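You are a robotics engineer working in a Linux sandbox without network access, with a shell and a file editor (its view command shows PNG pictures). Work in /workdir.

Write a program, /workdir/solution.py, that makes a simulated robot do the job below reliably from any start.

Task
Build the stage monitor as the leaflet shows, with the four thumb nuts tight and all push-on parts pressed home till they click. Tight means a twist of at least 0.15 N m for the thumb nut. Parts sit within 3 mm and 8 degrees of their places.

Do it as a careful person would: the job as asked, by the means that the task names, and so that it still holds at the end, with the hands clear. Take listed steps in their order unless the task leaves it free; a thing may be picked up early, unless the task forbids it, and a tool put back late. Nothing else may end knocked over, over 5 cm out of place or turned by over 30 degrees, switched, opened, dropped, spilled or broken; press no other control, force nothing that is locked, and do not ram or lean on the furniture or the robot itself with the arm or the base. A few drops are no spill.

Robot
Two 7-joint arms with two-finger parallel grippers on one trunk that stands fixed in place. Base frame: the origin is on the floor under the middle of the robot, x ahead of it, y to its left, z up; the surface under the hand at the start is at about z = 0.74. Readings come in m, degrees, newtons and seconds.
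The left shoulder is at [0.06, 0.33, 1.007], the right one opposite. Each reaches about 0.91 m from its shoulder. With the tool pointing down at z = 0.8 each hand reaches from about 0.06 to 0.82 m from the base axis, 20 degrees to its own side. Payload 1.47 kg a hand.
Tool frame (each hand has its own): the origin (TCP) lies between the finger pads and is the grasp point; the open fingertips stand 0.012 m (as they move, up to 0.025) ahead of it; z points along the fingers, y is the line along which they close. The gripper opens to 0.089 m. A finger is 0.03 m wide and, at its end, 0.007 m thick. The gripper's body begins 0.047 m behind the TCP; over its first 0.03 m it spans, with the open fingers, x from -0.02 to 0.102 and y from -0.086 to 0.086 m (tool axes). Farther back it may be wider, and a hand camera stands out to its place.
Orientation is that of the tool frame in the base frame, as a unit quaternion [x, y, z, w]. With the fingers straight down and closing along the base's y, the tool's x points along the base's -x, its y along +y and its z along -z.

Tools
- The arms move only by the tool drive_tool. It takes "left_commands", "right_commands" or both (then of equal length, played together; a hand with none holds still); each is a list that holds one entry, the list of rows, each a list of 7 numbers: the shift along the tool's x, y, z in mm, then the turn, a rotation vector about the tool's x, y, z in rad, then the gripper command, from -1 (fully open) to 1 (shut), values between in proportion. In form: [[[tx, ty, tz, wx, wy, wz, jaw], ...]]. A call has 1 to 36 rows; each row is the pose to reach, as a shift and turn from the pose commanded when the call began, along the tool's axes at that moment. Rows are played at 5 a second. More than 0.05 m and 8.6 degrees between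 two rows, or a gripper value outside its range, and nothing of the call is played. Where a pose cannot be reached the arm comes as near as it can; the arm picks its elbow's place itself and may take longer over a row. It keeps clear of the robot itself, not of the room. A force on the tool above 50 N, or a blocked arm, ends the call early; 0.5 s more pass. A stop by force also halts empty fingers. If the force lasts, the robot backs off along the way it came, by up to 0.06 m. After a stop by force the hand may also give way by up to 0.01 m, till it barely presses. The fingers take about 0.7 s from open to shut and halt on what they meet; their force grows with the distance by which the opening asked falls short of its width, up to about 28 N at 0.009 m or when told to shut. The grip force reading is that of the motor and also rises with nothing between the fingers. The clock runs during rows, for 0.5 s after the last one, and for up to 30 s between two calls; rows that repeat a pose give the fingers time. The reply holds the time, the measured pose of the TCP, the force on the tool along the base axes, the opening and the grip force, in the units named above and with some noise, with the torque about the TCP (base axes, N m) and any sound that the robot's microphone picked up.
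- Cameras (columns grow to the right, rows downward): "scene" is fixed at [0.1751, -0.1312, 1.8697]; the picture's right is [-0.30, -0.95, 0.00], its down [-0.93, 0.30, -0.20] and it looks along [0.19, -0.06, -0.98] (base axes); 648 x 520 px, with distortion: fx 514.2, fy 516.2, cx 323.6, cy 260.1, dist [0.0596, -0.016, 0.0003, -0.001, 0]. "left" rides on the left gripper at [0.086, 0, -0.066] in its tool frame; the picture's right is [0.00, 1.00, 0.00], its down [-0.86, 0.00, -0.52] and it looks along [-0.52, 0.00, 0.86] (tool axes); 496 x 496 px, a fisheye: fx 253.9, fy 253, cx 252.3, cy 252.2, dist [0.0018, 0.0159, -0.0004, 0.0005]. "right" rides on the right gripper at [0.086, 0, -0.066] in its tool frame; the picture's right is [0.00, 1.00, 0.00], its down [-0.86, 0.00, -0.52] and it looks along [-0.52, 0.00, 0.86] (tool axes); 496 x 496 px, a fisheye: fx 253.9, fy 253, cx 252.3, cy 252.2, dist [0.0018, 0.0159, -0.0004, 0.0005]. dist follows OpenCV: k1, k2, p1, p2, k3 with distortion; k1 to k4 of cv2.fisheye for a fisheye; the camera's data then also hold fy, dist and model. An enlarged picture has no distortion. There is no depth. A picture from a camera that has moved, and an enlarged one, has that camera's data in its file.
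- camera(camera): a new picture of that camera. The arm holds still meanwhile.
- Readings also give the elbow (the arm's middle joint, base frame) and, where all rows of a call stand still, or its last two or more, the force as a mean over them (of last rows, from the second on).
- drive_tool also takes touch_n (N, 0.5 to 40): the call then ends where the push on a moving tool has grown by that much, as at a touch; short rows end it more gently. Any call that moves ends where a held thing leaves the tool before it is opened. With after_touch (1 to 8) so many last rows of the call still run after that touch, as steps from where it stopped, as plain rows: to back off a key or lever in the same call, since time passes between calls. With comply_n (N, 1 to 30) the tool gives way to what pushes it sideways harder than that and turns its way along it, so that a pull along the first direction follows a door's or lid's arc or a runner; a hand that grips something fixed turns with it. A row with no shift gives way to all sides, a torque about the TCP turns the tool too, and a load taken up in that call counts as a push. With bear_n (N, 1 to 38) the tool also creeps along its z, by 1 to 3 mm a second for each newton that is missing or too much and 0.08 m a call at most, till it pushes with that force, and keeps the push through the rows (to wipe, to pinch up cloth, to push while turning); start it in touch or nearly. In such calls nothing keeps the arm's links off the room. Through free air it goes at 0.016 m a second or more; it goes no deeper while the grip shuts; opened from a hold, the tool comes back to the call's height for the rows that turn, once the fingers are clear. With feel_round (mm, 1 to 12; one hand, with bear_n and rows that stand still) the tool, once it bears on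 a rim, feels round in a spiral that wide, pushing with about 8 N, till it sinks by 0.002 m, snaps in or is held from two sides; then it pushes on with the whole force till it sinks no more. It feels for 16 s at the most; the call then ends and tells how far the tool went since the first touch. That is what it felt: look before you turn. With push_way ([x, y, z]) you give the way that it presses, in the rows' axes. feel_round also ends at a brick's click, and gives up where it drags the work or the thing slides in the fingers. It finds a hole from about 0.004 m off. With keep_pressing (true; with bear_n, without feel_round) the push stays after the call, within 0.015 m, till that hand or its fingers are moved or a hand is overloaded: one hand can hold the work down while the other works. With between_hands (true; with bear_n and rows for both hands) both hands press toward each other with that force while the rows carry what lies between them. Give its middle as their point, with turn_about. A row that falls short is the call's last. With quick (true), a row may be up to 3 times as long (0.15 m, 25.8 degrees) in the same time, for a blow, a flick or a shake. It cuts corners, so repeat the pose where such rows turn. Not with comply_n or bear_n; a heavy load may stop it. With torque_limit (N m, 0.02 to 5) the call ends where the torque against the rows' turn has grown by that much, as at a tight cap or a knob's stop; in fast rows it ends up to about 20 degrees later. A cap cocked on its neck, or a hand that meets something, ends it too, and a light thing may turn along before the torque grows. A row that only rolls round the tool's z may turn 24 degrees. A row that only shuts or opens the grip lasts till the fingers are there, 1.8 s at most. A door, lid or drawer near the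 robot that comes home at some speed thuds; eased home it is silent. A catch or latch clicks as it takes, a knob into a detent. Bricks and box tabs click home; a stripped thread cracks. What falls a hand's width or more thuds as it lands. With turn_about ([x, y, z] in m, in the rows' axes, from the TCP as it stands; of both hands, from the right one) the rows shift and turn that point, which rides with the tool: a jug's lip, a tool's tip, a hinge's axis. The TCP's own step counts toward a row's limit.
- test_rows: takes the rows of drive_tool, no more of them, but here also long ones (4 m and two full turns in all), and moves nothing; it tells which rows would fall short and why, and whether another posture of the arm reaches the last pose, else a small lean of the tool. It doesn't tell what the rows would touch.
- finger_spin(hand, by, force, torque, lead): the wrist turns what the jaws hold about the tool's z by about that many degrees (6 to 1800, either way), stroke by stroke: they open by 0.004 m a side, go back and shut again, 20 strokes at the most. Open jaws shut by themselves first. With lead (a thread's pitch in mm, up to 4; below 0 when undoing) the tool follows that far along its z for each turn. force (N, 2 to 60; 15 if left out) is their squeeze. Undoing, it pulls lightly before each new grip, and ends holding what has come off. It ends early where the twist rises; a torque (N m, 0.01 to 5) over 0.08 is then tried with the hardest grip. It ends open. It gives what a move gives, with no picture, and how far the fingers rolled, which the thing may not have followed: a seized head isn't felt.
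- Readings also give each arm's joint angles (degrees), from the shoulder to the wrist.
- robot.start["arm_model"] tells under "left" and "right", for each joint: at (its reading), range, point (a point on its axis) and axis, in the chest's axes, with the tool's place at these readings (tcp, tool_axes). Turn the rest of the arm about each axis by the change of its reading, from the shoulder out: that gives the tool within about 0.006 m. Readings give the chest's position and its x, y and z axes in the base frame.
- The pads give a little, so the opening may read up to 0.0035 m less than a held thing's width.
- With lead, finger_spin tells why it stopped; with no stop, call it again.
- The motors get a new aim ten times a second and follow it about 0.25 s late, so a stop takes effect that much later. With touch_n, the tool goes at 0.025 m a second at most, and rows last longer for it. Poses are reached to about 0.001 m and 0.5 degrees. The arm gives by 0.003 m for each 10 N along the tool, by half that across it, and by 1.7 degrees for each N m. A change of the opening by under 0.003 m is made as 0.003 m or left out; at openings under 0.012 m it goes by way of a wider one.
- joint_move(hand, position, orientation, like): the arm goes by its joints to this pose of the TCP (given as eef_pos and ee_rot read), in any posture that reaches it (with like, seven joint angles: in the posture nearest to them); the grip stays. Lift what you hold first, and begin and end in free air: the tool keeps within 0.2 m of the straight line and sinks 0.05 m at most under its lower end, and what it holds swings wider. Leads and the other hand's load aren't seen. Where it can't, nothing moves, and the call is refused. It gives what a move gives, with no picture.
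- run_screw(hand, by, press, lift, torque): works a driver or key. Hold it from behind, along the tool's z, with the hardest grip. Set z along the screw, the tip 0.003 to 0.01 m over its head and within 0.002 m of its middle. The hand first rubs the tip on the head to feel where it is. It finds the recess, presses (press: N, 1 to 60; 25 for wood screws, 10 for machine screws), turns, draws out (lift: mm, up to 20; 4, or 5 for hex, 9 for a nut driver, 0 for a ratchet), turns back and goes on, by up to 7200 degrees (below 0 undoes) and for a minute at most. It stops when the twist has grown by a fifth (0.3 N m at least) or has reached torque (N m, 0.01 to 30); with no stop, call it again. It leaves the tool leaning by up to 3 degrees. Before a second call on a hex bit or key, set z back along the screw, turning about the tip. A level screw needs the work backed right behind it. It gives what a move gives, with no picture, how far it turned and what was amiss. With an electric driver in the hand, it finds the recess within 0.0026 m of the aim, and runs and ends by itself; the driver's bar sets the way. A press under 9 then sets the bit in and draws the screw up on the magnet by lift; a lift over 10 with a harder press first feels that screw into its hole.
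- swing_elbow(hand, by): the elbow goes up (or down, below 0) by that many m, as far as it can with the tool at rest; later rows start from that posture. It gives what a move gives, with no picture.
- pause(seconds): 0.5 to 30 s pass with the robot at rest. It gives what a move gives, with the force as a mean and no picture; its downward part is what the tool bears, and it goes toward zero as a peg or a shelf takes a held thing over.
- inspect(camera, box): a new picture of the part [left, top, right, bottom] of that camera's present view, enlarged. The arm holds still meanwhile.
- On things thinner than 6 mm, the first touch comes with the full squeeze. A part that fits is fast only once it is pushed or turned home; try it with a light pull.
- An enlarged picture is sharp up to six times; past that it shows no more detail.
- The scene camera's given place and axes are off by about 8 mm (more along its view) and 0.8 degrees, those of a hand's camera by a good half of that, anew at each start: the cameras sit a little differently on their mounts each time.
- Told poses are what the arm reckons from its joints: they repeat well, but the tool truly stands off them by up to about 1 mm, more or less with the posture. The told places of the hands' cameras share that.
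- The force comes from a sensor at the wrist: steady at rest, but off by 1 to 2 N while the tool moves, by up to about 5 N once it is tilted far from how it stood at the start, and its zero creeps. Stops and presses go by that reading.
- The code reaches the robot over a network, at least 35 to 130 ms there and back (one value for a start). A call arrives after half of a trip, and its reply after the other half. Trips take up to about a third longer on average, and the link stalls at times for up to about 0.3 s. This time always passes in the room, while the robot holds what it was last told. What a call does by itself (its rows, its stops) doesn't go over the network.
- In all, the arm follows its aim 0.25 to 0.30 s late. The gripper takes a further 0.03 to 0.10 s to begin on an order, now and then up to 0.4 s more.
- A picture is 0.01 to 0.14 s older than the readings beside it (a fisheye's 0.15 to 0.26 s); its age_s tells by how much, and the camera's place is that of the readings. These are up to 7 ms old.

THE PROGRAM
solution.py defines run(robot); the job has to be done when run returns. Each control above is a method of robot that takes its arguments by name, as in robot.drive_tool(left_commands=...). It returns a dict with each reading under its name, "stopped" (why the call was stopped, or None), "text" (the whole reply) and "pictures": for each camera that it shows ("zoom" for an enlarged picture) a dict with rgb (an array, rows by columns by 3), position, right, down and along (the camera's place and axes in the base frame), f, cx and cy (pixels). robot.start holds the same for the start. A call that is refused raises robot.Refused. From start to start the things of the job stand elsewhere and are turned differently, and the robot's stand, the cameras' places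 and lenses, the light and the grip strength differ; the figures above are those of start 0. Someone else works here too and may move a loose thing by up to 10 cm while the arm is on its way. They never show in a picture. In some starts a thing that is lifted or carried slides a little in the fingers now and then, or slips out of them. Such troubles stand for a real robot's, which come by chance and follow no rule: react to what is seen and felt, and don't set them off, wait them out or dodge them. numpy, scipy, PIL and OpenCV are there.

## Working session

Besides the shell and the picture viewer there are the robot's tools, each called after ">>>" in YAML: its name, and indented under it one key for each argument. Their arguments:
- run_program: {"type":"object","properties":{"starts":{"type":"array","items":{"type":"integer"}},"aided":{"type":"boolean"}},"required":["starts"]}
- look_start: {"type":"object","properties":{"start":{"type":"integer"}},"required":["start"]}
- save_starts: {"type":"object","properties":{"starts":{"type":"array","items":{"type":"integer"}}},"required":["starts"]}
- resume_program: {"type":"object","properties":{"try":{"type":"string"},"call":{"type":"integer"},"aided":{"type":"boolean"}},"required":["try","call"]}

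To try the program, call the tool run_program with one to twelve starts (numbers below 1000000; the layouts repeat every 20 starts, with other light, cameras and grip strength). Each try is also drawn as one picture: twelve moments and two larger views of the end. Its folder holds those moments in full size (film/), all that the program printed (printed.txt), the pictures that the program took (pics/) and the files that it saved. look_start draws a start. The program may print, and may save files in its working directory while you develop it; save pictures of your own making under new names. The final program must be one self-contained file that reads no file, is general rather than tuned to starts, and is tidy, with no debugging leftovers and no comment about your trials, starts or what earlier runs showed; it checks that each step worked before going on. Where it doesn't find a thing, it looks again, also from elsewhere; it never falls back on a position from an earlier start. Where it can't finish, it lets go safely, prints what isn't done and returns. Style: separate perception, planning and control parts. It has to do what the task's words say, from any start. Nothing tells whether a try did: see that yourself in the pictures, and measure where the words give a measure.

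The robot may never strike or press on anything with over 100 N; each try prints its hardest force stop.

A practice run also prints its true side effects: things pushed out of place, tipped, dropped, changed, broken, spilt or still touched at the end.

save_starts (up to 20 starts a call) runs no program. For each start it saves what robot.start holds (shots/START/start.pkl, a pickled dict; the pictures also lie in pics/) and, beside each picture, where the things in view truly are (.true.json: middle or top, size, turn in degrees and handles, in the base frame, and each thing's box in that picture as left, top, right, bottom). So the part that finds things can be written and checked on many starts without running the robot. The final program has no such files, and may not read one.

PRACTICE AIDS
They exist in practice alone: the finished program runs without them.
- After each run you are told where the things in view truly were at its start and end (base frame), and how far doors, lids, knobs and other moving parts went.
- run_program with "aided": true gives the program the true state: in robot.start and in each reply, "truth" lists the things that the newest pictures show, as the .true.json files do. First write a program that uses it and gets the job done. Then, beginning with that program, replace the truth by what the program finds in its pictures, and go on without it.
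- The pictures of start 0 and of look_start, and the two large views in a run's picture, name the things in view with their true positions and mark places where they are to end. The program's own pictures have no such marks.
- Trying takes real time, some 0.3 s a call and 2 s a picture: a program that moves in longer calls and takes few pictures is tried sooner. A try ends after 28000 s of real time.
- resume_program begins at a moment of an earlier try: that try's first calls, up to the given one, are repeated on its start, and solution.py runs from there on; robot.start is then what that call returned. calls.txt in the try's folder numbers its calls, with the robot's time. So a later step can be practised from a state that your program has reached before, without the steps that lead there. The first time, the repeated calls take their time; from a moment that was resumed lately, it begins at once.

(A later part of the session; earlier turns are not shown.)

>>> run_program:
  starts: [122,123,124,125,126,127,128,129,136,137,139,141]

```text
start 122: the program ran to its end; ended at 2002 s after 923 calls; force stops 6, the hardest at 71 N; side effects: none; picture: runs/023_start122/film.png
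truly, at the start (base frame, m): woofer gasket middle [0.344, 0.143, 0.755], turned -89.0 degrees; yellow-cone woofer middle [0.496, 0.145, 0.782], turned -89.0 degrees; dome tweeter middle [0.537, -0.445, 0.763], turned -90.0 degrees; port tube middle [0.482, -0.487, 0.763], turned -33.0 degrees; port tube middle [0.537, -0.6, 0.774], turned -90.0 degrees; thumb nut middle [0.38, -0.43, 0.751], turned -90.0 degrees; thumb nut middle [0.312, -0.532, 0.751], turned 14.0 degrees; thumb nut middle [0.416, -0.625, 0.751], turned 155.0 degrees; thumb nut middle [0.44, -0.519, 0.751], turned -137.0 degrees; tweeter horn middle [0.455, -0.445, 0.757], turned -90.0 degrees; guard bar middle [0.507, 0.237, 0.752], turned 91.0 degrees; guard bar middle [0.466, 0.004, 0.771], turned -89.0 degrees; rubber bumper middle [0.322, -0.443, 0.753], turned -134.0 degrees; rubber bumper middle [0.31, -0.486, 0.753], turned -90.0 degrees; rubber bumper middle [0.449, -0.566, 0.753], turned 157.0 degrees; rubber bumper middle [0.487, -0.612, 0.753], turned -119.0 degrees
truly, at the end (base frame, m): woofer gasket middle [0.439, -0.144, 0.842], turned -179.0 degrees; yellow-cone woofer middle [0.44, -0.143, 0.836], turned -89.0 degrees; dome tweeter middle [0.441, -0.266, 0.838], turned -45.0 degrees; port tube middle [0.503, -0.287, 0.82], turned -135.0 degrees; port tube middle [0.379, -0.288, 0.82], turned -14.0 degrees; thumb nut middle [0.484, -0.098, 0.854], turned -5.0 degrees; thumb nut middle [0.394, -0.099, 0.854], turned 140.0 degrees; thumb nut middle [0.485, -0.189, 0.854], turned -109.0 degrees; thumb nut middle [0.395, -0.19, 0.854], turned -175.0 degrees; tweeter horn middle [0.44, -0.266, 0.852], turned -46.0 degrees; guard bar middle [0.439, -0.121, 0.852], turned -90.0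 degrees; guard bar middle [0.44, -0.167, 0.852], turned -90.0 degrees; rubber bumper middle [0.518, -0.071, 0.848], turned -87.0 degrees; rubber bumper middle [0.52, -0.339, 0.848], turned -89.0 degrees; rubber bumper middle [0.362, -0.341, 0.848], turned 145.0 degrees; rubber bumper middle [0.36, -0.073, 0.848], turned -30.0 degrees

start 123: the program ran to its end; ended at 1786 s after 762 calls; force stops 2, the hardest at 52 N; side effects: none; picture: runs/023_start123/film.png
truly, at the start (base frame, m): woofer gasket middle [0.41, 0.152, 0.755], turned -94.0 degrees; yellow-cone woofer middle [0.561, 0.142, 0.782], turned -94.0 degrees; dome tweeter middle [0.587, -0.445, 0.763], turned -90.0 degrees; port tube middle [0.603, -0.529, 0.764], turned 153.0 degrees; port tube middle [0.587, -0.6, 0.774], turned -90.0 degrees; thumb nut middle [0.43, -0.43, 0.751], turned -90.0 degrees; thumb nut middle [0.43, -0.486, 0.751], turned -90.0 degrees; thumb nut middle [0.457, -0.551, 0.751], turned 100.0 degrees; thumb nut middle [0.43, -0.598, 0.751], turned -90.0 degrees; tweeter horn middle [0.482, -0.456, 0.757], turned -91.0 degrees; guard bar middle [0.524, 0.046, 0.771], turned -94.0 degrees; guard bar middle [0.522, 0.004, 0.771], turned -94.0 degrees; rubber bumper middle [0.456, -0.667, 0.748], turned -13.0 degrees; rubber bumper middle [0.375, -0.472, 0.753], turned -40.0 degrees; rubber bumper middle [0.402, -0.547, 0.753], turned 4.0 degrees; rubber bumper middle [0.357, -0.566, 0.753], turned 10.0 degrees
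truly, at the end (base frame, m): woofer gasket middle [0.491, -0.143, 0.842], turned -89.0 degrees; yellow-cone woofer middle [0.491, -0.142, 0.836], turned -90.0 degrees; dome tweeter middle [0.491, -0.265, 0.838], turned -90.0 degrees; port tube middle [0.553, -0.287, 0.82], turned 118.0 degrees; port tube middle [0.429, -0.287, 0.82], turned -116.0 degrees; thumb nut middle [0.536, -0.188, 0.854], turned -86.0 degrees; thumb nut middle [0.536, -0.098, 0.854], turned -84.0 degrees; thumb nut middle [0.445, -0.188, 0.854], turned 136.0 degrees; thumb nut middle [0.445, -0.098, 0.854], turned 16.0 degrees; tweeter horn middle [0.491, -0.265, 0.852], turned -90.0 degrees; guard bar middle [0.491, -0.12, 0.852], turned -90.0 degrees; guard bar middle [0.491, -0.166, 0.852], turned -90.0 degrees; rubber bumper middle [0.57, -0.071, 0.848], turned -14.0 degrees; rubber bumper middle [0.412, -0.071, 0.848], turned -28.0 degrees; rubber bumper middle [0.412, -0.339, 0.848], turned 5.0 degrees; rubber bumper middle [0.57, -0.339, 0.848], turned 9.0 degrees

start 124: the program ran to its end; ended at 1537 s after 584 calls; force stops 15, the hardest at 64 N; side effects: none; picture: runs/023_start124/film.png
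truly, at the start (base frame, m): woofer gasket middle [0.357, 0.09, 0.755], turned -90.0 degrees; yellow-cone woofer middle [0.525, 0.106, 0.782], turned 92.0 degrees; dome tweeter middle [0.537, -0.495, 0.763], turned -90.0 degrees; port tube middle [0.562, -0.564, 0.764], turned -81.0 degrees; port tube middle [0.537, -0.65, 0.774], turned -90.0 degrees; thumb nut middle [0.38, -0.48, 0.751], turned -90.0 degrees; thumb nut middle [0.596, -0.644, 0.746], turned 164.0 degrees; thumb nut middle [0.426, -0.557, 0.751], turned 90.0 degrees; thumb nut middle [0.393, -0.674, 0.751], turned -121.0 degrees; tweeter horn middle [0.455, -0.495, 0.757], turned -90.0 degrees; guard bar middle [0.478, -0.008, 0.771], turned -90.0 degrees; guard bar middle [0.478, -0.05, 0.771], turned -90.0 degrees; rubber bumper middle [0.341, -0.488, 0.753], turned 50.0 degrees; rubber bumper middle [0.31, -0.536, 0.753], turned -90.0 degrees; rubber bumper middle [0.28, -0.58, 0.753], turned 106.0 degrees; rubber bumper middle [0.328, -0.668, 0.753], turned -77.0 degrees
truly, at the end (base frame, m): woofer gasket middle [0.439, -0.198, 0.842], turned -90.0 degrees; yellow-cone woofer middle [0.439, -0.198, 0.836], turned 90.0 degrees; dome tweeter middle [0.438, -0.32, 0.838], turned -90.0 degrees; port tube middle [0.5, -0.342, 0.82], turned -71.0 degrees; port tube middle [0.376, -0.341, 0.82], turned -105.0 degrees; thumb nut middle [0.484, -0.153, 0.854], turned -85.0 degrees; thumb nut middle [0.394, -0.152, 0.854], turned 150.0 degrees; thumb nut middle [0.393, -0.243, 0.854], turned 110.0 degrees; thumb nut middle [0.484, -0.244, 0.854], turned -29.0 degrees; tweeter horn middle [0.438, -0.32, 0.852], turned -90.0 degrees; guard bar middle [0.439, -0.175, 0.852], turned -90.0 degrees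; guard bar middle [0.439, -0.221, 0.852], turned -90.0 degrees; rubber bumper middle [0.341, -0.488, 0.753], turned 50.0 degrees; rubber bumper middle [0.31, -0.536, 0.753], turned -90.0 degrees; rubber bumper middle [0.28, -0.58, 0.753], turned 106.0 degrees; rubber bumper middle [0.328, -0.668, 0.753], turned -77.0 degrees

start 125: the program ran to its end; ended at 1916 s after 855 calls; force stops 8, the hardest at 70 N; side effects: none; picture: runs/023_start125/film.png
truly, at the start (base frame, m): woofer gasket middle [0.419, 0.087, 0.755], turned -91.0 degrees; yellow-cone woofer middle [0.571, 0.083, 0.782], turned -91.0 degrees; dome tweeter middle [0.587, -0.495, 0.763], turned -90.0 degrees; port tube middle [0.582, -0.557, 0.764], turned 30.0 degrees; port tube middle [0.554, -0.659, 0.764], turned 84.0 degrees; thumb nut middle [0.43, -0.48, 0.751], turned -90.0 degrees; thumb nut middle [0.468, -0.616, 0.751], turned -163.0 degrees; thumb nut middle [0.6, -0.621, 0.751], turned -20.0 degrees; thumb nut middle [0.514, -0.615, 0.751], turned -85.0 degrees; tweeter horn middle [0.505, -0.495, 0.757], turned -90.0 degrees; guard bar middle [0.538, -0.014, 0.771], turned -91.0 degrees; guard bar middle [0.537, -0.056, 0.771], turned -91.0 degrees; rubber bumper middle [0.36, -0.48, 0.753], turned -90.0 degrees; rubber bumper middle [0.37, -0.721, 0.748], turned -48.0 degrees; rubber bumper middle [0.349, -0.597, 0.753], turned -25.0 degrees; rubber bumper middle [0.36, -0.648, 0.753], turned -90.0 degrees
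truly, at the end (base frame, m): woofer gasket middle [0.483, -0.199, 0.842], turned -90.0 degrees; yellow-cone woofer middle [0.483, -0.199, 0.836], turned -90.0 degrees; dome tweeter middle [0.483, -0.32, 0.838], turned -90.0 degrees; port tube middle [0.421, -0.343, 0.82], turned 92.0 degrees; port tube middle [0.545, -0.343, 0.82], turned -63.0 degrees; thumb nut middle [0.438, -0.244, 0.854], turned -41.0 degrees; thumb nut middle [0.439, -0.153, 0.854], turned -56.0 degrees; thumb nut middle [0.529, -0.154, 0.854], turned -10.0 degrees; thumb nut middle [0.529, -0.244, 0.854], turned -19.0 degrees; tweeter horn middle [0.483, -0.321, 0.852], turned -75.0 degrees; guard bar middle [0.484, -0.222, 0.852], turned -90.0 degrees; guard bar middle [0.484, -0.176, 0.852], turned -90.0 degrees; rubber bumper middle [0.405, -0.126, 0.848], turned -76.0 degrees; rubber bumper middle [0.563, -0.127, 0.848], turned 26.0 degrees; rubber bumper middle [0.404, -0.394, 0.848], turned 5.0 degrees; rubber bumper middle [0.562, -0.395, 0.848], turned -15.0 degrees

start 126: the program ran to its end; ended at 1908 s after 848 calls; force stops 0; side effects: none; picture: runs/023_start126/film.png
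truly, at the start (base frame, m): woofer gasket middle [0.446, 0.098, 0.755], turned -92.0 degrees; yellow-cone woofer middle [0.598, 0.093, 0.782], turned -92.0 degrees; dome tweeter middle [0.637, -0.495, 0.763], turned -90.0 degrees; port tube middle [0.637, -0.575, 0.774], turned -90.0 degrees; port tube middle [0.622, -0.634, 0.764], turned -179.0 degrees; thumb nut middle [0.47, -0.486, 0.751], turned -162.0 degrees; thumb nut middle [0.45, -0.547, 0.751], turned -31.0 degrees; thumb nut middle [0.511, -0.621, 0.751], turned 154.0 degrees; thumb nut middle [0.49, -0.676, 0.751], turned -72.0 degrees; tweeter horn middle [0.538, -0.518, 0.757], turned 157.0 degrees; guard bar middle [0.528, 0.007, 0.751], turned 0.0 degrees; guard bar middle [0.562, -0.046, 0.771], turned -92.0 degrees; rubber bumper middle [0.41, -0.48, 0.753], turned -90.0 degrees; rubber bumper middle [0.491, -0.721, 0.748], turned 32.0 degrees; rubber bumper middle [0.426, -0.637, 0.753], turned -145.0 degrees; rubber bumper middle [0.38, -0.666, 0.753], turned 140.0 degrees
truly, at the end (base frame, m): woofer gasket middle [0.534, -0.197, 0.842], turned -91.0 degrees; yellow-cone woofer middle [0.534, -0.196, 0.836], turned -90.0 degrees; dome tweeter middle [0.534, -0.318, 0.838], turned -45.0 degrees; port tube middle [0.472, -0.34, 0.82], turned -30.0 degrees; port tube middle [0.596, -0.341, 0.82], turned 11.0 degrees; thumb nut middle [0.489, -0.241, 0.854], turned -112.0 degrees; thumb nut middle [0.58, -0.151, 0.854], turned -5.0 degrees; thumb nut middle [0.49, -0.151, 0.854], turned 173.0 degrees; thumb nut middle [0.58, -0.242, 0.854], turned 7.0 degrees; tweeter horn middle [0.534, -0.318, 0.852], turned 157.0 degrees; guard bar middle [0.535, -0.173, 0.852], turned -90.0 degrees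; guard bar middle [0.534, -0.219, 0.852], turned -90.0 degrees; rubber bumper middle [0.454, -0.392, 0.848], turned -60.0 degrees; rubber bumper middle [0.614, -0.125, 0.848], turned 48.0 degrees; rubber bumper middle [0.612, -0.393, 0.848], turned -143.0 degrees; rubber bumper middle [0.456, -0.124, 0.848], turned -87.0 degrees

start 127: the program ran to its end; ended at 1871 s after 776 calls; force stops 1, the hardest at 50 N; side effects: none; picture: runs/023_start127/film.png
truly, at the start (base frame, m): woofer gasket middle [0.459, 0.063, 0.755], turned -95.0 degrees; yellow-cone woofer middle [0.61, 0.049, 0.782], turned -95.0 degrees; dome tweeter middle [0.637, -0.545, 0.763], turned -90.0 degrees; port tube middle [0.637, -0.625, 0.774], turned -90.0 degrees; port tube middle [0.663, -0.695, 0.764], turned 86.0 degrees; thumb nut middle [0.446, -0.767, 0.746], turned 42.0 degrees; thumb nut middle [0.396, -0.653, 0.751], turned -132.0 degrees; thumb nut middle [0.591, -0.602, 0.751], turned 172.0 degrees; thumb nut middle [0.596, -0.705, 0.751], turned -114.0 degrees; tweeter horn middle [0.555, -0.545, 0.757], turned -90.0 degrees; guard bar middle [0.57, -0.046, 0.771], turned -95.0 degrees; guard bar middle [0.566, -0.088, 0.771], turned -95.0 degrees; rubber bumper middle [0.41, -0.53, 0.753], turned -90.0 degrees; rubber bumper middle [0.42, -0.582, 0.753], turned -157.0 degrees; rubber bumper middle [0.463, -0.684, 0.753], turned 134.0 degrees; rubber bumper middle [0.519, -0.606, 0.753], turned -171.0 degrees
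truly, at the end (base frame, m): woofer gasket middle [0.537, -0.245, 0.842], turned -89.0 degrees; yellow-cone woofer middle [0.537, -0.244, 0.836], turned -90.0 degrees; dome tweeter middle [0.538, -0.366, 0.838], turned -45.0 degrees; port tube middle [0.476, -0.388, 0.82], turned -15.0 degrees; port tube middle [0.6, -0.388, 0.82], turned -105.0 degrees; thumb nut middle [0.582, -0.199, 0.854], turned 38.0 degrees; thumb nut middle [0.492, -0.29, 0.854], turned -23.0 degrees; thumb nut middle [0.492, -0.199, 0.854], turned 170.0 degrees; thumb nut middle [0.583, -0.289, 0.854], turned -49.0 degrees; tweeter horn middle [0.538, -0.366, 0.852], turned -60.0 degrees; guard bar middle [0.537, -0.221, 0.852], turned -90.0 degrees; guard bar middle [0.537, -0.267, 0.852], turned -90.0 degrees; rubber bumper middle [0.459, -0.44, 0.848], turned -60.0 degrees; rubber bumper middle [0.616, -0.172, 0.848], turned -142.0 degrees; rubber bumper middle [0.458, -0.172, 0.848], turned -106.0 degrees; rubber bumper middle [0.617, -0.44, 0.848], turned -139.0 degrees

start 128: the program ran to its end; ended at 1750 s after 771 calls; force stops 0; side effects: none; picture: runs/023_start128/film.png
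truly, at the start (base frame, m): woofer gasket middle [0.353, 0.188, 0.755], turned -89.0 degrees; yellow-cone woofer middle [0.518, 0.217, 0.782], turned 101.0 degrees; dome tweeter middle [0.537, -0.395, 0.763], turned -90.0 degrees; port tube middle [0.537, -0.475, 0.774], turned -90.0 degrees; port tube middle [0.537, -0.55, 0.774], turned -90.0 degrees; thumb nut middle [0.462, -0.62, 0.746], turned -89.0 degrees; thumb nut middle [0.598, -0.536, 0.746], turned 53.0 degrees; thumb nut middle [0.312, -0.57, 0.751], turned -172.0 degrees; thumb nut middle [0.41, -0.54, 0.751], turned 129.0 degrees; tweeter horn middle [0.455, -0.395, 0.757], turned -90.0 degrees; guard bar middle [0.477, 0.093, 0.771], turned -89.0 degrees; guard bar middle [0.478, 0.051, 0.771], turned -89.0 degrees; rubber bumper middle [0.34, -0.386, 0.753], turned -148.0 degrees; rubber bumper middle [0.387, -0.4, 0.753], turned 146.0 degrees; rubber bumper middle [0.484, -0.575, 0.753], turned 93.0 degrees; rubber bumper middle [0.486, -0.46, 0.753], turned 48.0 degrees
truly, at the end (base frame, m): woofer gasket middle [0.435, -0.101, 0.842], turned -89.0 degrees; yellow-cone woofer middle [0.434, -0.102, 0.836], turned 91.0 degrees; dome tweeter middle [0.436, -0.224, 0.838], turned -74.0 degrees; port tube middle [0.498, -0.245, 0.82], turned -46.0 degrees; port tube middle [0.374, -0.246, 0.82], turned -91.0 degrees; thumb nut middle [0.39, -0.147, 0.854], turned 21.0 degrees; thumb nut middle [0.48, -0.146, 0.854], turned 44.0 degrees; thumb nut middle [0.389, -0.057, 0.854], turned -32.0 degrees; thumb nut middle [0.48, -0.056, 0.854], turned -137.0 degrees; tweeter horn middle [0.436, -0.223, 0.852], turned -45.0 degrees; guard bar middle [0.434, -0.078, 0.852], turned -89.0 degrees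; guard bar middle [0.435, -0.124, 0.852], turned -89.0 degrees; rubber bumper middle [0.513, -0.029, 0.848], turned -72.0 degrees; rubber bumper middle [0.516, -0.297, 0.848], turned 174.0 degrees; rubber bumper middle [0.355, -0.03, 0.848], turned -115.0 degrees; rubber bumper middle [0.358, -0.298, 0.848], turned 34.0 degrees

start 129: the program ran to its end; ended at 1992 s after 854 calls; force stops 0; side effects: none; picture: runs/023_start129/film.png
truly, at the start (base frame, m): woofer gasket middle [0.474, 0.153, 0.755], turned -94.0 degrees; yellow-cone woofer middle [0.626, 0.144, 0.782], turned -94.0 degrees; dome tweeter middle [0.637, -0.445, 0.763], turned -90.0 degrees; port tube middle [0.637, -0.525, 0.774], turned -90.0 degrees; port tube middle [0.609, -0.604, 0.764], turned 148.0 degrees; thumb nut middle [0.496, -0.671, 0.746], turned 59.0 degrees; thumb nut middle [0.38, -0.544, 0.751], turned 144.0 degrees; thumb nut middle [0.517, -0.539, 0.751], turned -144.0 degrees; thumb nut middle [0.476, -0.513, 0.751], turned -7.0 degrees; tweeter horn middle [0.555, -0.445, 0.757], turned -90.0 degrees; guard bar middle [0.589, 0.048, 0.771], turned -94.0 degrees; guard bar middle [0.586, 0.006, 0.771], turned -94.0 degrees; rubber bumper middle [0.41, -0.485, 0.753], turned -142.0 degrees; rubber bumper middle [0.405, -0.669, 0.748], turned -90.0 degrees; rubber bumper middle [0.423, -0.543, 0.753], turned -157.0 degrees; rubber bumper middle [0.41, -0.598, 0.753], turned -90.0 degrees
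truly, at the end (base frame, m): woofer gasket middle [0.531, -0.145, 0.842], turned -89.0 degrees; yellow-cone woofer middle [0.532, -0.144, 0.836], turned -89.0 degrees; dome tweeter middle [0.534, -0.266, 0.838], turned -90.0 degrees; port tube middle [0.472, -0.289, 0.82], turned -104.0 degrees; port tube middle [0.596, -0.288, 0.82], turned 135.0 degrees; thumb nut middle [0.486, -0.1, 0.854], turned 165.0 degrees; thumb nut middle [0.578, -0.189, 0.854], turned -136.0 degrees; thumb nut middle [0.577, -0.099, 0.854], turned -60.0 degrees; thumb nut middle [0.487, -0.19, 0.854], turned 61.0 degrees; tweeter horn middle [0.534, -0.266, 0.852], turned -89.0 degrees; guard bar middle [0.532, -0.122, 0.852], turned -89.0 degrees; guard bar middle [0.532, -0.168, 0.852], turned -89.0 degrees; rubber bumper middle [0.456, -0.342, 0.848], turned -141.0 degrees; rubber bumper middle [0.452, -0.074, 0.848], turned 16.0 degrees; rubber bumper middle [0.61, -0.071, 0.848], turned 30.0 degrees; level knob middle [0.535, -0.33, 0.851], turned 162.0 degrees

start 136: the program ran to its end; ended at 1886 s after 879 calls; force stops 7, the hardest at 74 N; side effects: none; picture: runs/023_start136/film.png
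truly, at the start (base frame, m): woofer gasket middle [0.349, 0.151, 0.755], turned -90.0 degrees; yellow-cone woofer middle [0.499, 0.182, 0.782], turned 171.0 degrees; dome tweeter middle [0.537, -0.445, 0.763], turned -90.0 degrees; port tube middle [0.537, -0.525, 0.774], turned -90.0 degrees; port tube middle [0.549, -0.605, 0.764], turned 11.0 degrees; thumb nut middle [0.431, -0.655, 0.746], turned -59.0 degrees; thumb nut middle [0.39, -0.539, 0.751], turned -33.0 degrees; thumb nut middle [0.349, -0.545, 0.751], turned -109.0 degrees; thumb nut middle [0.38, -0.598, 0.751], turned -90.0 degrees; tweeter horn middle [0.455, -0.445, 0.757], turned -90.0 degrees; guard bar middle [0.47, 0.053, 0.771], turned -90.0 degrees; guard bar middle [0.47, 0.011, 0.771], turned -90.0 degrees; rubber bumper middle [0.344, -0.47, 0.753], turned -97.0 degrees; rubber bumper middle [0.318, -0.427, 0.753], turned -5.0 degrees; rubber bumper middle [0.307, -0.555, 0.753], turned 153.0 degrees; rubber bumper middle [0.31, -0.598, 0.753], turned -90.0 degrees
truly, at the end (base frame, m): woofer gasket middle [0.437, -0.148, 0.842], turned 179.0 degrees; yellow-cone woofer middle [0.437, -0.147, 0.836], turned 179.0 degrees; dome tweeter middle [0.435, -0.269, 0.838], turned -47.0 degrees; port tube middle [0.372, -0.29, 0.82], turned -92.0 degrees; port tube middle [0.496, -0.293, 0.82], turned 163.0 degrees; thumb nut middle [0.481, -0.194, 0.854], turned -52.0 degrees; thumb nut middle [0.483, -0.103, 0.854], turned 82.0 degrees; thumb nut middle [0.392, -0.101, 0.854], turned -108.0 degrees; thumb nut middle [0.391, -0.192, 0.854], turned -132.0 degrees; tweeter horn middle [0.435, -0.27, 0.852], turned -46.0 degrees; guard bar middle [0.437, -0.125, 0.852], turned -91.0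 degrees; guard bar middle [0.436, -0.171, 0.852], turned -91.0 degrees; rubber bumper middle [0.517, -0.077, 0.848], turned -83.0 degrees; rubber bumper middle [0.359, -0.074, 0.848], turned 99.0 degrees; rubber bumper middle [0.512, -0.345, 0.848], turned 167.0 degrees; rubber bumper middle [0.354, -0.342, 0.848], turned -77.0 degrees

start 137: the program ran to its end; ended at 1814 s after 778 calls; force stops 0; side effects: none; picture: runs/023_start137/film.png
truly, at the start (base frame, m): woofer gasket middle [0.449, 0.101, 0.755], turned -90.0 degrees; yellow-cone woofer middle [0.603, 0.133, 0.782], turned -106.0 degrees; dome tweeter middle [0.637, -0.495, 0.763], turned -90.0 degrees; port tube middle [0.637, -0.575, 0.774], turned -90.0 degrees; port tube middle [0.652, -0.646, 0.764], turned 103.0 degrees; thumb nut middle [0.438, -0.493, 0.751], turned -41.0 degrees; thumb nut middle [0.515, -0.574, 0.751], turned 13.0 degrees; thumb nut middle [0.483, -0.656, 0.751], turned -88.0 degrees; thumb nut middle [0.6, -0.644, 0.751], turned -69.0 degrees; tweeter horn middle [0.555, -0.495, 0.757], turned -90.0 degrees; guard bar middle [0.57, 0.003, 0.771], turned -90.0 degrees; guard bar middle [0.57, -0.039, 0.771], turned -90.0 degrees; rubber bumper middle [0.466, -0.712, 0.748], turned 66.0 degrees; rubber bumper middle [0.387, -0.495, 0.753], turned -30.0 degrees; rubber bumper middle [0.393, -0.565, 0.753], turned -135.0 degrees; rubber bumper middle [0.41, -0.648, 0.753], turned -90.0 degrees
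truly, at the end (base frame, m): woofer gasket middle [0.531, -0.199, 0.842], turned -90.0 degrees; yellow-cone woofer middle [0.53, -0.198, 0.836], turned -91.0 degrees; dome tweeter middle [0.53, -0.32, 0.838], turned -92.0 degrees; port tube middle [0.467, -0.342, 0.82], turned -28.0 degrees; port tube middle [0.591, -0.343, 0.82], turned -107.0 degrees; thumb nut middle [0.485, -0.243, 0.854], turned -3.0 degrees; thumb nut middle [0.576, -0.154, 0.854], turned 45.0 degrees; thumb nut middle [0.575, -0.244, 0.854], turned -10.0 degrees; thumb nut middle [0.486, -0.153, 0.854], turned 24.0 degrees; tweeter horn middle [0.529, -0.32, 0.852], turned -61.0 degrees; guard bar middle [0.531, -0.175, 0.852], turned -91.0 degrees; guard bar middle [0.53, -0.221, 0.852], turned -91.0 degrees; rubber bumper middle [0.61, -0.127, 0.848], turned 139.0 degrees; rubber bumper middle [0.452, -0.126, 0.848], turned 40.0 degrees; rubber bumper middle [0.608, -0.395, 0.848], turned -91.0 degrees; rubber bumper middle [0.45, -0.394, 0.848], turned -30.0 degrees

start 139: the program ran to its end; ended at 1907 s after 843 calls; force stops 1, the hardest at 50 N; side effects: none; picture: runs/023_start139/film.png
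truly, at the start (base frame, m): woofer gasket middle [0.399, 0.146, 0.755], turned -88.0 degrees; yellow-cone woofer middle [0.551, 0.151, 0.782], turned -88.0 degrees; dome tweeter middle [0.587, -0.445, 0.763], turned -90.0 degrees; port tube middle [0.581, -0.505, 0.764], turned 166.0 degrees; port tube middle [0.587, -0.6, 0.774], turned -90.0 degrees; thumb nut middle [0.359, -0.474, 0.751], turned 154.0 degrees; thumb nut middle [0.43, -0.486, 0.751], turned -90.0 degrees; thumb nut middle [0.468, -0.503, 0.751], turned -123.0 degrees; thumb nut middle [0.541, -0.534, 0.751], turned -103.0 degrees; tweeter horn middle [0.505, -0.445, 0.757], turned -90.0 degrees; guard bar middle [0.522, 0.052, 0.771], turned -88.0 degrees; guard bar middle [0.523, 0.01, 0.771], turned -88.0 degrees; rubber bumper middle [0.34, -0.658, 0.748], turned -130.0 degrees; rubber bumper middle [0.515, -0.667, 0.748], turned -8.0 degrees; rubber bumper middle [0.36, -0.542, 0.753], turned -90.0 degrees; rubber bumper middle [0.36, -0.598, 0.753], turned -90.0 degrees
truly, at the end (base frame, m): woofer gasket middle [0.49, -0.146, 0.842], turned -90.0 degrees; yellow-cone woofer middle [0.491, -0.145, 0.836], turned -90.0 degrees; dome tweeter middle [0.49, -0.267, 0.838], turned -89.0 degrees; port tube middle [0.551, -0.29, 0.82], turned -146.0 degrees; port tube middle [0.427, -0.289, 0.82], turned -107.0 degrees; thumb nut middle [0.535, -0.191, 0.854], turned 159.0 degrees; thumb nut middle [0.445, -0.19, 0.854], turned -36.0 degrees; thumb nut middle [0.536, -0.1, 0.854], turned -132.0 degrees; thumb nut middle [0.445, -0.1, 0.854], turned -101.0 degrees; tweeter horn middle [0.489, -0.267, 0.852], turned -45.0 degrees; guard bar middle [0.49, -0.122, 0.852], turned -90.0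 degrees; guard bar middle [0.49, -0.168, 0.852], turned -90.0 degrees; rubber bumper middle [0.412, -0.073, 0.848], turned -99.0 degrees; rubber bumper middle [0.568, -0.342, 0.848], turned 8.0 degrees; rubber bumper middle [0.41, -0.341, 0.848], turned -91.0 degrees; rubber bumper middle [0.57, -0.074, 0.848], turned -75.0 degrees

start 141: the program ran to its end; ended at 1919 s after 809 calls; force stops 0; side effects: none; picture: runs/023_start141/film.png
truly, at the start (base frame, m): woofer gasket middle [0.472, 0.137, 0.755], turned -90.0 degrees; yellow-cone woofer middle [0.643, 0.121, 0.782], turned 86.0 degrees; dome tweeter middle [0.637, -0.445, 0.763], turned -90.0 degrees; port tube middle [0.644, -0.549, 0.764], turned -155.0 degrees; port tube middle [0.637, -0.6, 0.774], turned -90.0 degrees; thumb nut middle [0.48, -0.43, 0.751], turned -90.0 degrees; thumb nut middle [0.421, -0.532, 0.751], turned -10.0 degrees; thumb nut middle [0.471, -0.587, 0.751], turned -19.0 degrees; thumb nut middle [0.586, -0.618, 0.751], turned 67.0 degrees; tweeter horn middle [0.56, -0.457, 0.757], turned 31.0 degrees; guard bar middle [0.593, 0.039, 0.771], turned -90.0 degrees; guard bar middle [0.593, -0.003, 0.771], turned -90.0 degrees; rubber bumper middle [0.383, -0.444, 0.753], turned -2.0 degrees; rubber bumper middle [0.438, -0.463, 0.753], turned -178.0 degrees; rubber bumper middle [0.382, -0.554, 0.753], turned -39.0 degrees; rubber bumper middle [0.457, -0.529, 0.753], turned 1.0 degrees
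truly, at the end (base frame, m): woofer gasket middle [0.533, -0.146, 0.842], turned -91.0 degrees; yellow-cone woofer middle [0.534, -0.145, 0.836], turned 89.0 degrees; dome tweeter middle [0.531, -0.268, 0.838], turned -48.0 degrees; port tube middle [0.592, -0.292, 0.82], turned -165.0 degrees; port tube middle [0.468, -0.289, 0.82], turned -107.0 degrees; thumb nut middle [0.487, -0.19, 0.854], turned -41.0 degrees; thumb nut middle [0.58, -0.102, 0.854], turned 83.0 degrees; thumb nut middle [0.489, -0.1, 0.854], turned 86.0 degrees; thumb nut middle [0.578, -0.193, 0.854], turned -3.0 degrees; tweeter horn middle [0.531, -0.268, 0.852], turned 73.0 degrees; guard bar middle [0.533, -0.169, 0.852], turned -91.0 degrees; guard bar middle [0.534, -0.123, 0.852], turned -91.0 degrees; rubber bumper middle [0.456, -0.072, 0.848], turned 58.0 degrees; rubber bumper middle [0.45, -0.34, 0.848], turned -150.0 degrees; rubber bumper middle [0.614, -0.076, 0.848], turned -24.0 degrees; rubber bumper middle [0.608, -0.344, 0.848], turned 0.0 degrees
```

```bash
cd /workdir; for d in runs/023_start*; do echo "## $d"; grep -a "BUG\|>>" $d/log.txt | sed 's/^# //' | cut -c1-110 | uniq -c | awk '{c=$1;$1="";printf "%s%s |", $0, (c>1?" x"c:"")}'; echo; done; echo; awk '/==== fuse/{f=1} f' runs/023_start124/log.txt | grep -av "fit cab" | cut -c1-220 | head -70
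```

```text
## runs/023_start122
 >> gasket: the left hand's move ended early: stopped in row 9 (left hand): the held thing left the tool; the c | >> gasket: the left hand's move ended early: stopped in row 5 (left hand): the held thing left the tool; the c | >> thumb nut: the left hand's move ended early: stopped (left hand): the force on the tool passed its limit at x6 |
## runs/023_start123
 >> thumb nut: the left hand's move ended early: stopped (left hand): the force on the tool passed its limit at |
## runs/023_start124
 >> thumb nut: the left hand's move ended early: stopped (left hand): the force on the tool passed its limit at x6 | >> fuse: the left hand's move ended early: stopped (left hand): the force on the tool passed its limit at 50 N | >> fuse: the left hand's move ended early: stopped (left hand): the force on the tool passed its limit at 55 N x2 | >> fuse: the left hand's move ended early: stopped (left hand): the force on the tool passed its limit at 57 N | >> fuse: the left hand's move ended early: stopped (left hand): the force on the tool passed its limit at 64 N | >> fuse: the left hand's move ended early: stopped (left hand): the force on the tool passed its limit at 56 N x2 | >> fuse: the left hand's move ended early: stopped (left hand): the force on the tool passed its limit at 54 N | >> fuse: the left hand's move ended early: stopped (left hand): the force on the tool passed its limit at 55 N | >> Not done: the fuse at (-66, -14) mm on the cabinet is not fitted. | >> Not done: the level knob at (0, -124) mm on the cabinet is not fitted. | >> Not done: the bumper at (-79, -134) mm on the cabinet is not fitted. | >> Not done: the bumper at (79, -134) mm on the cabinet is not fitted. | >> Not done: the bumper at (79, 134) mm on the cabinet is not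 fitted. | >> Not done: the bumper at (-79, 134) mm on the cabinet is not fitted. |
## runs/023_start125
 >> thumb nut: the left hand's move ended early: stopped (left hand): the force on the tool passed its limit at x2 | >> fuse: the left hand's move ended early: stopped (left hand): the force on the tool passed its limit at 50 N | >> fuse: the left hand's move ended early: stopped (left hand): the force on the tool passed its limit at 70 N | >> fuse: the left hand's move ended early: stopped (left hand): the force on the tool passed its limit at 58 N | >> fuse: the left hand's move ended early: stopped (left hand): the force on the tool passed its limit at 56 N | >> fuse: the left hand's move ended early: stopped (left hand): the force on the tool passed its limit at 59 N | >> fuse: the left hand's move ended early: stopped (left hand): the force on the tool passed its limit at 53 N | >> fuse: it is not to be seen in its seat |
## runs/023_start126
 >> port tube: it is no longer where it was |
## runs/023_start127
 >> thumb nut: the left hand's move ended early: stopped (left hand): the force on the tool passed its limit at |
## runs/023_start128

## runs/023_start129
 >> port tube: it is no longer where it was |
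## runs/023_start136
 >> port tube: it is no longer where it was | >> thumb nut: the left hand's move ended early: stopped (left hand): the force on the tool passed its limit at x7 | >> fuse: it is no longer where it was |
## runs/023_start137

## runs/023_start139
 >> thumb nut: the left hand's move ended early: stopped (left hand): the force on the tool passed its limit at | >> fuse: it is not to be seen in its seat x2 |
## runs/023_start141


# ==== fuse (-66, -14, -18) call 575 t 1512
# PICK r [308 -632 753] t86 c4.2(g0.7 p0.6 u2.3) gap27 h163/59 t21/65 lift8.5
576 1516 l joint p [550.5, 175.5, 1031.7] h42 t0 F [1, -6, -2] gap 0.0  stopped (left hand): the force on the tool passed its limit at 50 N (the readings are from after the stop); th ['stopped (left hand): the force on t
# >> fuse: the left hand's move ended early: stopped (left hand): the force on the tool passed its limit at 50 N (the readings are from after the stop); the commanded pose is now the measured one
# ==== fuse (-66, -14, -18) call 576 t 1516
# PICK r [308 -632 753] t86 c4.7(g0.7 p0.8 u2.6) gap27 h163/59 t21/65 lift8.5
577 1519 l joint p [543.4, 178.3, 1034.1] h43 t4 F [1, -2, 0] gap 0.0  stopped (left hand): the force on the tool passed its limit at 55 N (the readings are from after the stop); th ['stopped (left hand): the force on th
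# >> fuse: the left hand's move ended early: stopped (left hand): the force on the tool passed its limit at 55 N (the readings are from after the stop); the commanded pose is now the measured one
# ==== fuse (-66, -14, -18) call 577 t 1519
# PICK r [308 -632 753] t86 c5.1(g0.7 p1.1 u2.7) gap27 h163/59 t21/65 lift8.5
578 1521 l joint p [537.3, 181.5, 1039.5] h45 t6 F [1, -1, 2] gap 0.0  stopped (left hand): the force on the tool passed its limit at 55 N (the readings are from after the stop); th ['stopped (left hand): the force on th
# >> fuse: the left hand's move ended early: stopped (left hand): the force on the tool passed its limit at 55 N (the readings are from after the stop); the commanded pose is now the measured one
# ==== fuse (-66, -14, -18) call 578 t 1521
# PICK r [308 -632 753] t86 c5.0(g0.7 p0.6 u3.1) gap27 h163/59 t21/65 lift8.5
579 1524 l joint p [535.6, 180.5, 1040.4] h46 t7 F [2, -2, 1] gap 0.0  stopped (left hand): the force on the tool passed its limit at 57 N (the readings are from after the stop); th ['stopped (left hand): the force on th
# >> fuse: the left hand's move ended early: stopped (left hand): the force on the tool passed its limit at 57 N (the readings are from after the stop); the commanded pose is now the measured one
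# ==== fuse (-66, -14, -18) call 579 t 1524
# PICK r [308 -632 753] t86 c5.9(g0.7 p1.4 u3.2) gap27 h163/59 t21/65 lift8.5
580 1526 l joint p [533.8, 182.0, 1042.4] h46 t9 F [0, -1, 1] gap 0.0  stopped (left hand): the force on the tool passed its limit at 64 N (the readings are from after the stop); th ['stopped (left hand): the force on th
# >> fuse: the left hand's move ended early: stopped (left hand): the force on the tool passed its limit at 64 N (the readings are from after the stop); the commanded pose is now the measured one
# ==== fuse (-66, -14, -18) call 580 t 1526
# PICK r [308 -632 753] t86 c7.0(g0.6 p1.9 u3.7) gap27 h163/59 t8/78 lift8.2
581 1529 l joint p [532.1, 181.7, 1044.2] h47 t11 F [0, 0, 1] gap 0.0  stopped (left hand): the force on the tool passed its limit at 56 N (the readings are from after the stop); th ['stopped (left hand): the force on th
# >> fuse: the left hand's move ended early: stopped (left hand): the force on the tool passed its limit at 56 N (the readings are from after the stop); the commanded pose is now the measured one
# ==== fuse (-66, -14, -18) call 581 t 1529
# PICK r [308 -632 753] t86 c5.8(g0.6 p1.0 u3.5) gap27 h163/59 t14/72 lift8.8
582 1531 l joint p [530.7, 182.2, 1042.8] h47 t12 F [0, -2, 0] gap 0.0  stopped (left hand): the force on the tool passed its limit at 56 N (the readings are from after the stop); th ['stopped (left hand): the force on t
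# >> fuse: the left hand's move ended early: stopped (left hand): the force on the tool passed its limit at 56 N (the readings are from after the stop); the commanded pose is now the measured one
# ==== fuse (-66, -14, -18) call 582 t 1531
# PICK r [308 -632 753] t86 c4.7(g0.7 p0.9 u2.5) gap27 h163/59 t21/65 lift8.5
583 1534 l joint p [529.1, 183.0, 1043.0] h48 t14 F [0, -1, 0] gap 0.0  stopped (left hand): the force on the tool passed its limit at 54 N (the readings are from after the stop); th ['stopped (left hand): the force on t
# >> fuse: the left hand's move ended early: stopped (left hand): the force on the tool passed its limit at 54 N (the readings are from after the stop); the commanded pose is now the measured one
# ==== fuse (-66, -14, -18) call 583 t 1534
# PICK r [308 -632 753] t86 c5.9(g1.4 p0.8 u3.0) gap23 h163/59 t14/72 lift8.8
584 1536 l joint p [528.0, 184.0, 1043.0] h48 t15 F [-1, -1, 0] gap 0.0  stopped (left hand): the force on the tool passed its limit at 55 N (the readings are from after the stop); th ['stopped (left hand): the force on 
# >> fuse: the left hand's move ended early: stopped (left hand): the force on the tool passed its limit at 55 N (the readings are from after the stop); the commanded pose is now the measured one
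# >> Not done: the fuse at (-66, -14) mm on the cabinet is not fitted.
# >> Not done: the level knob at (0, -124) mm on the cabinet is not fitted.
# >> Not done: the bumper at (-79, -134) mm on the cabinet is not fitted.
# >> Not done: the bumper at (79, -134) mm on the cabinet is not fitted.
# >> Not done: the bumper at (79, 134) mm on the cabinet is not fitted.
# >> Not done: the bumper at (-79, 134) mm on the cabinet is not fitted.
# wall 2526 sim 1536 calls 584
```

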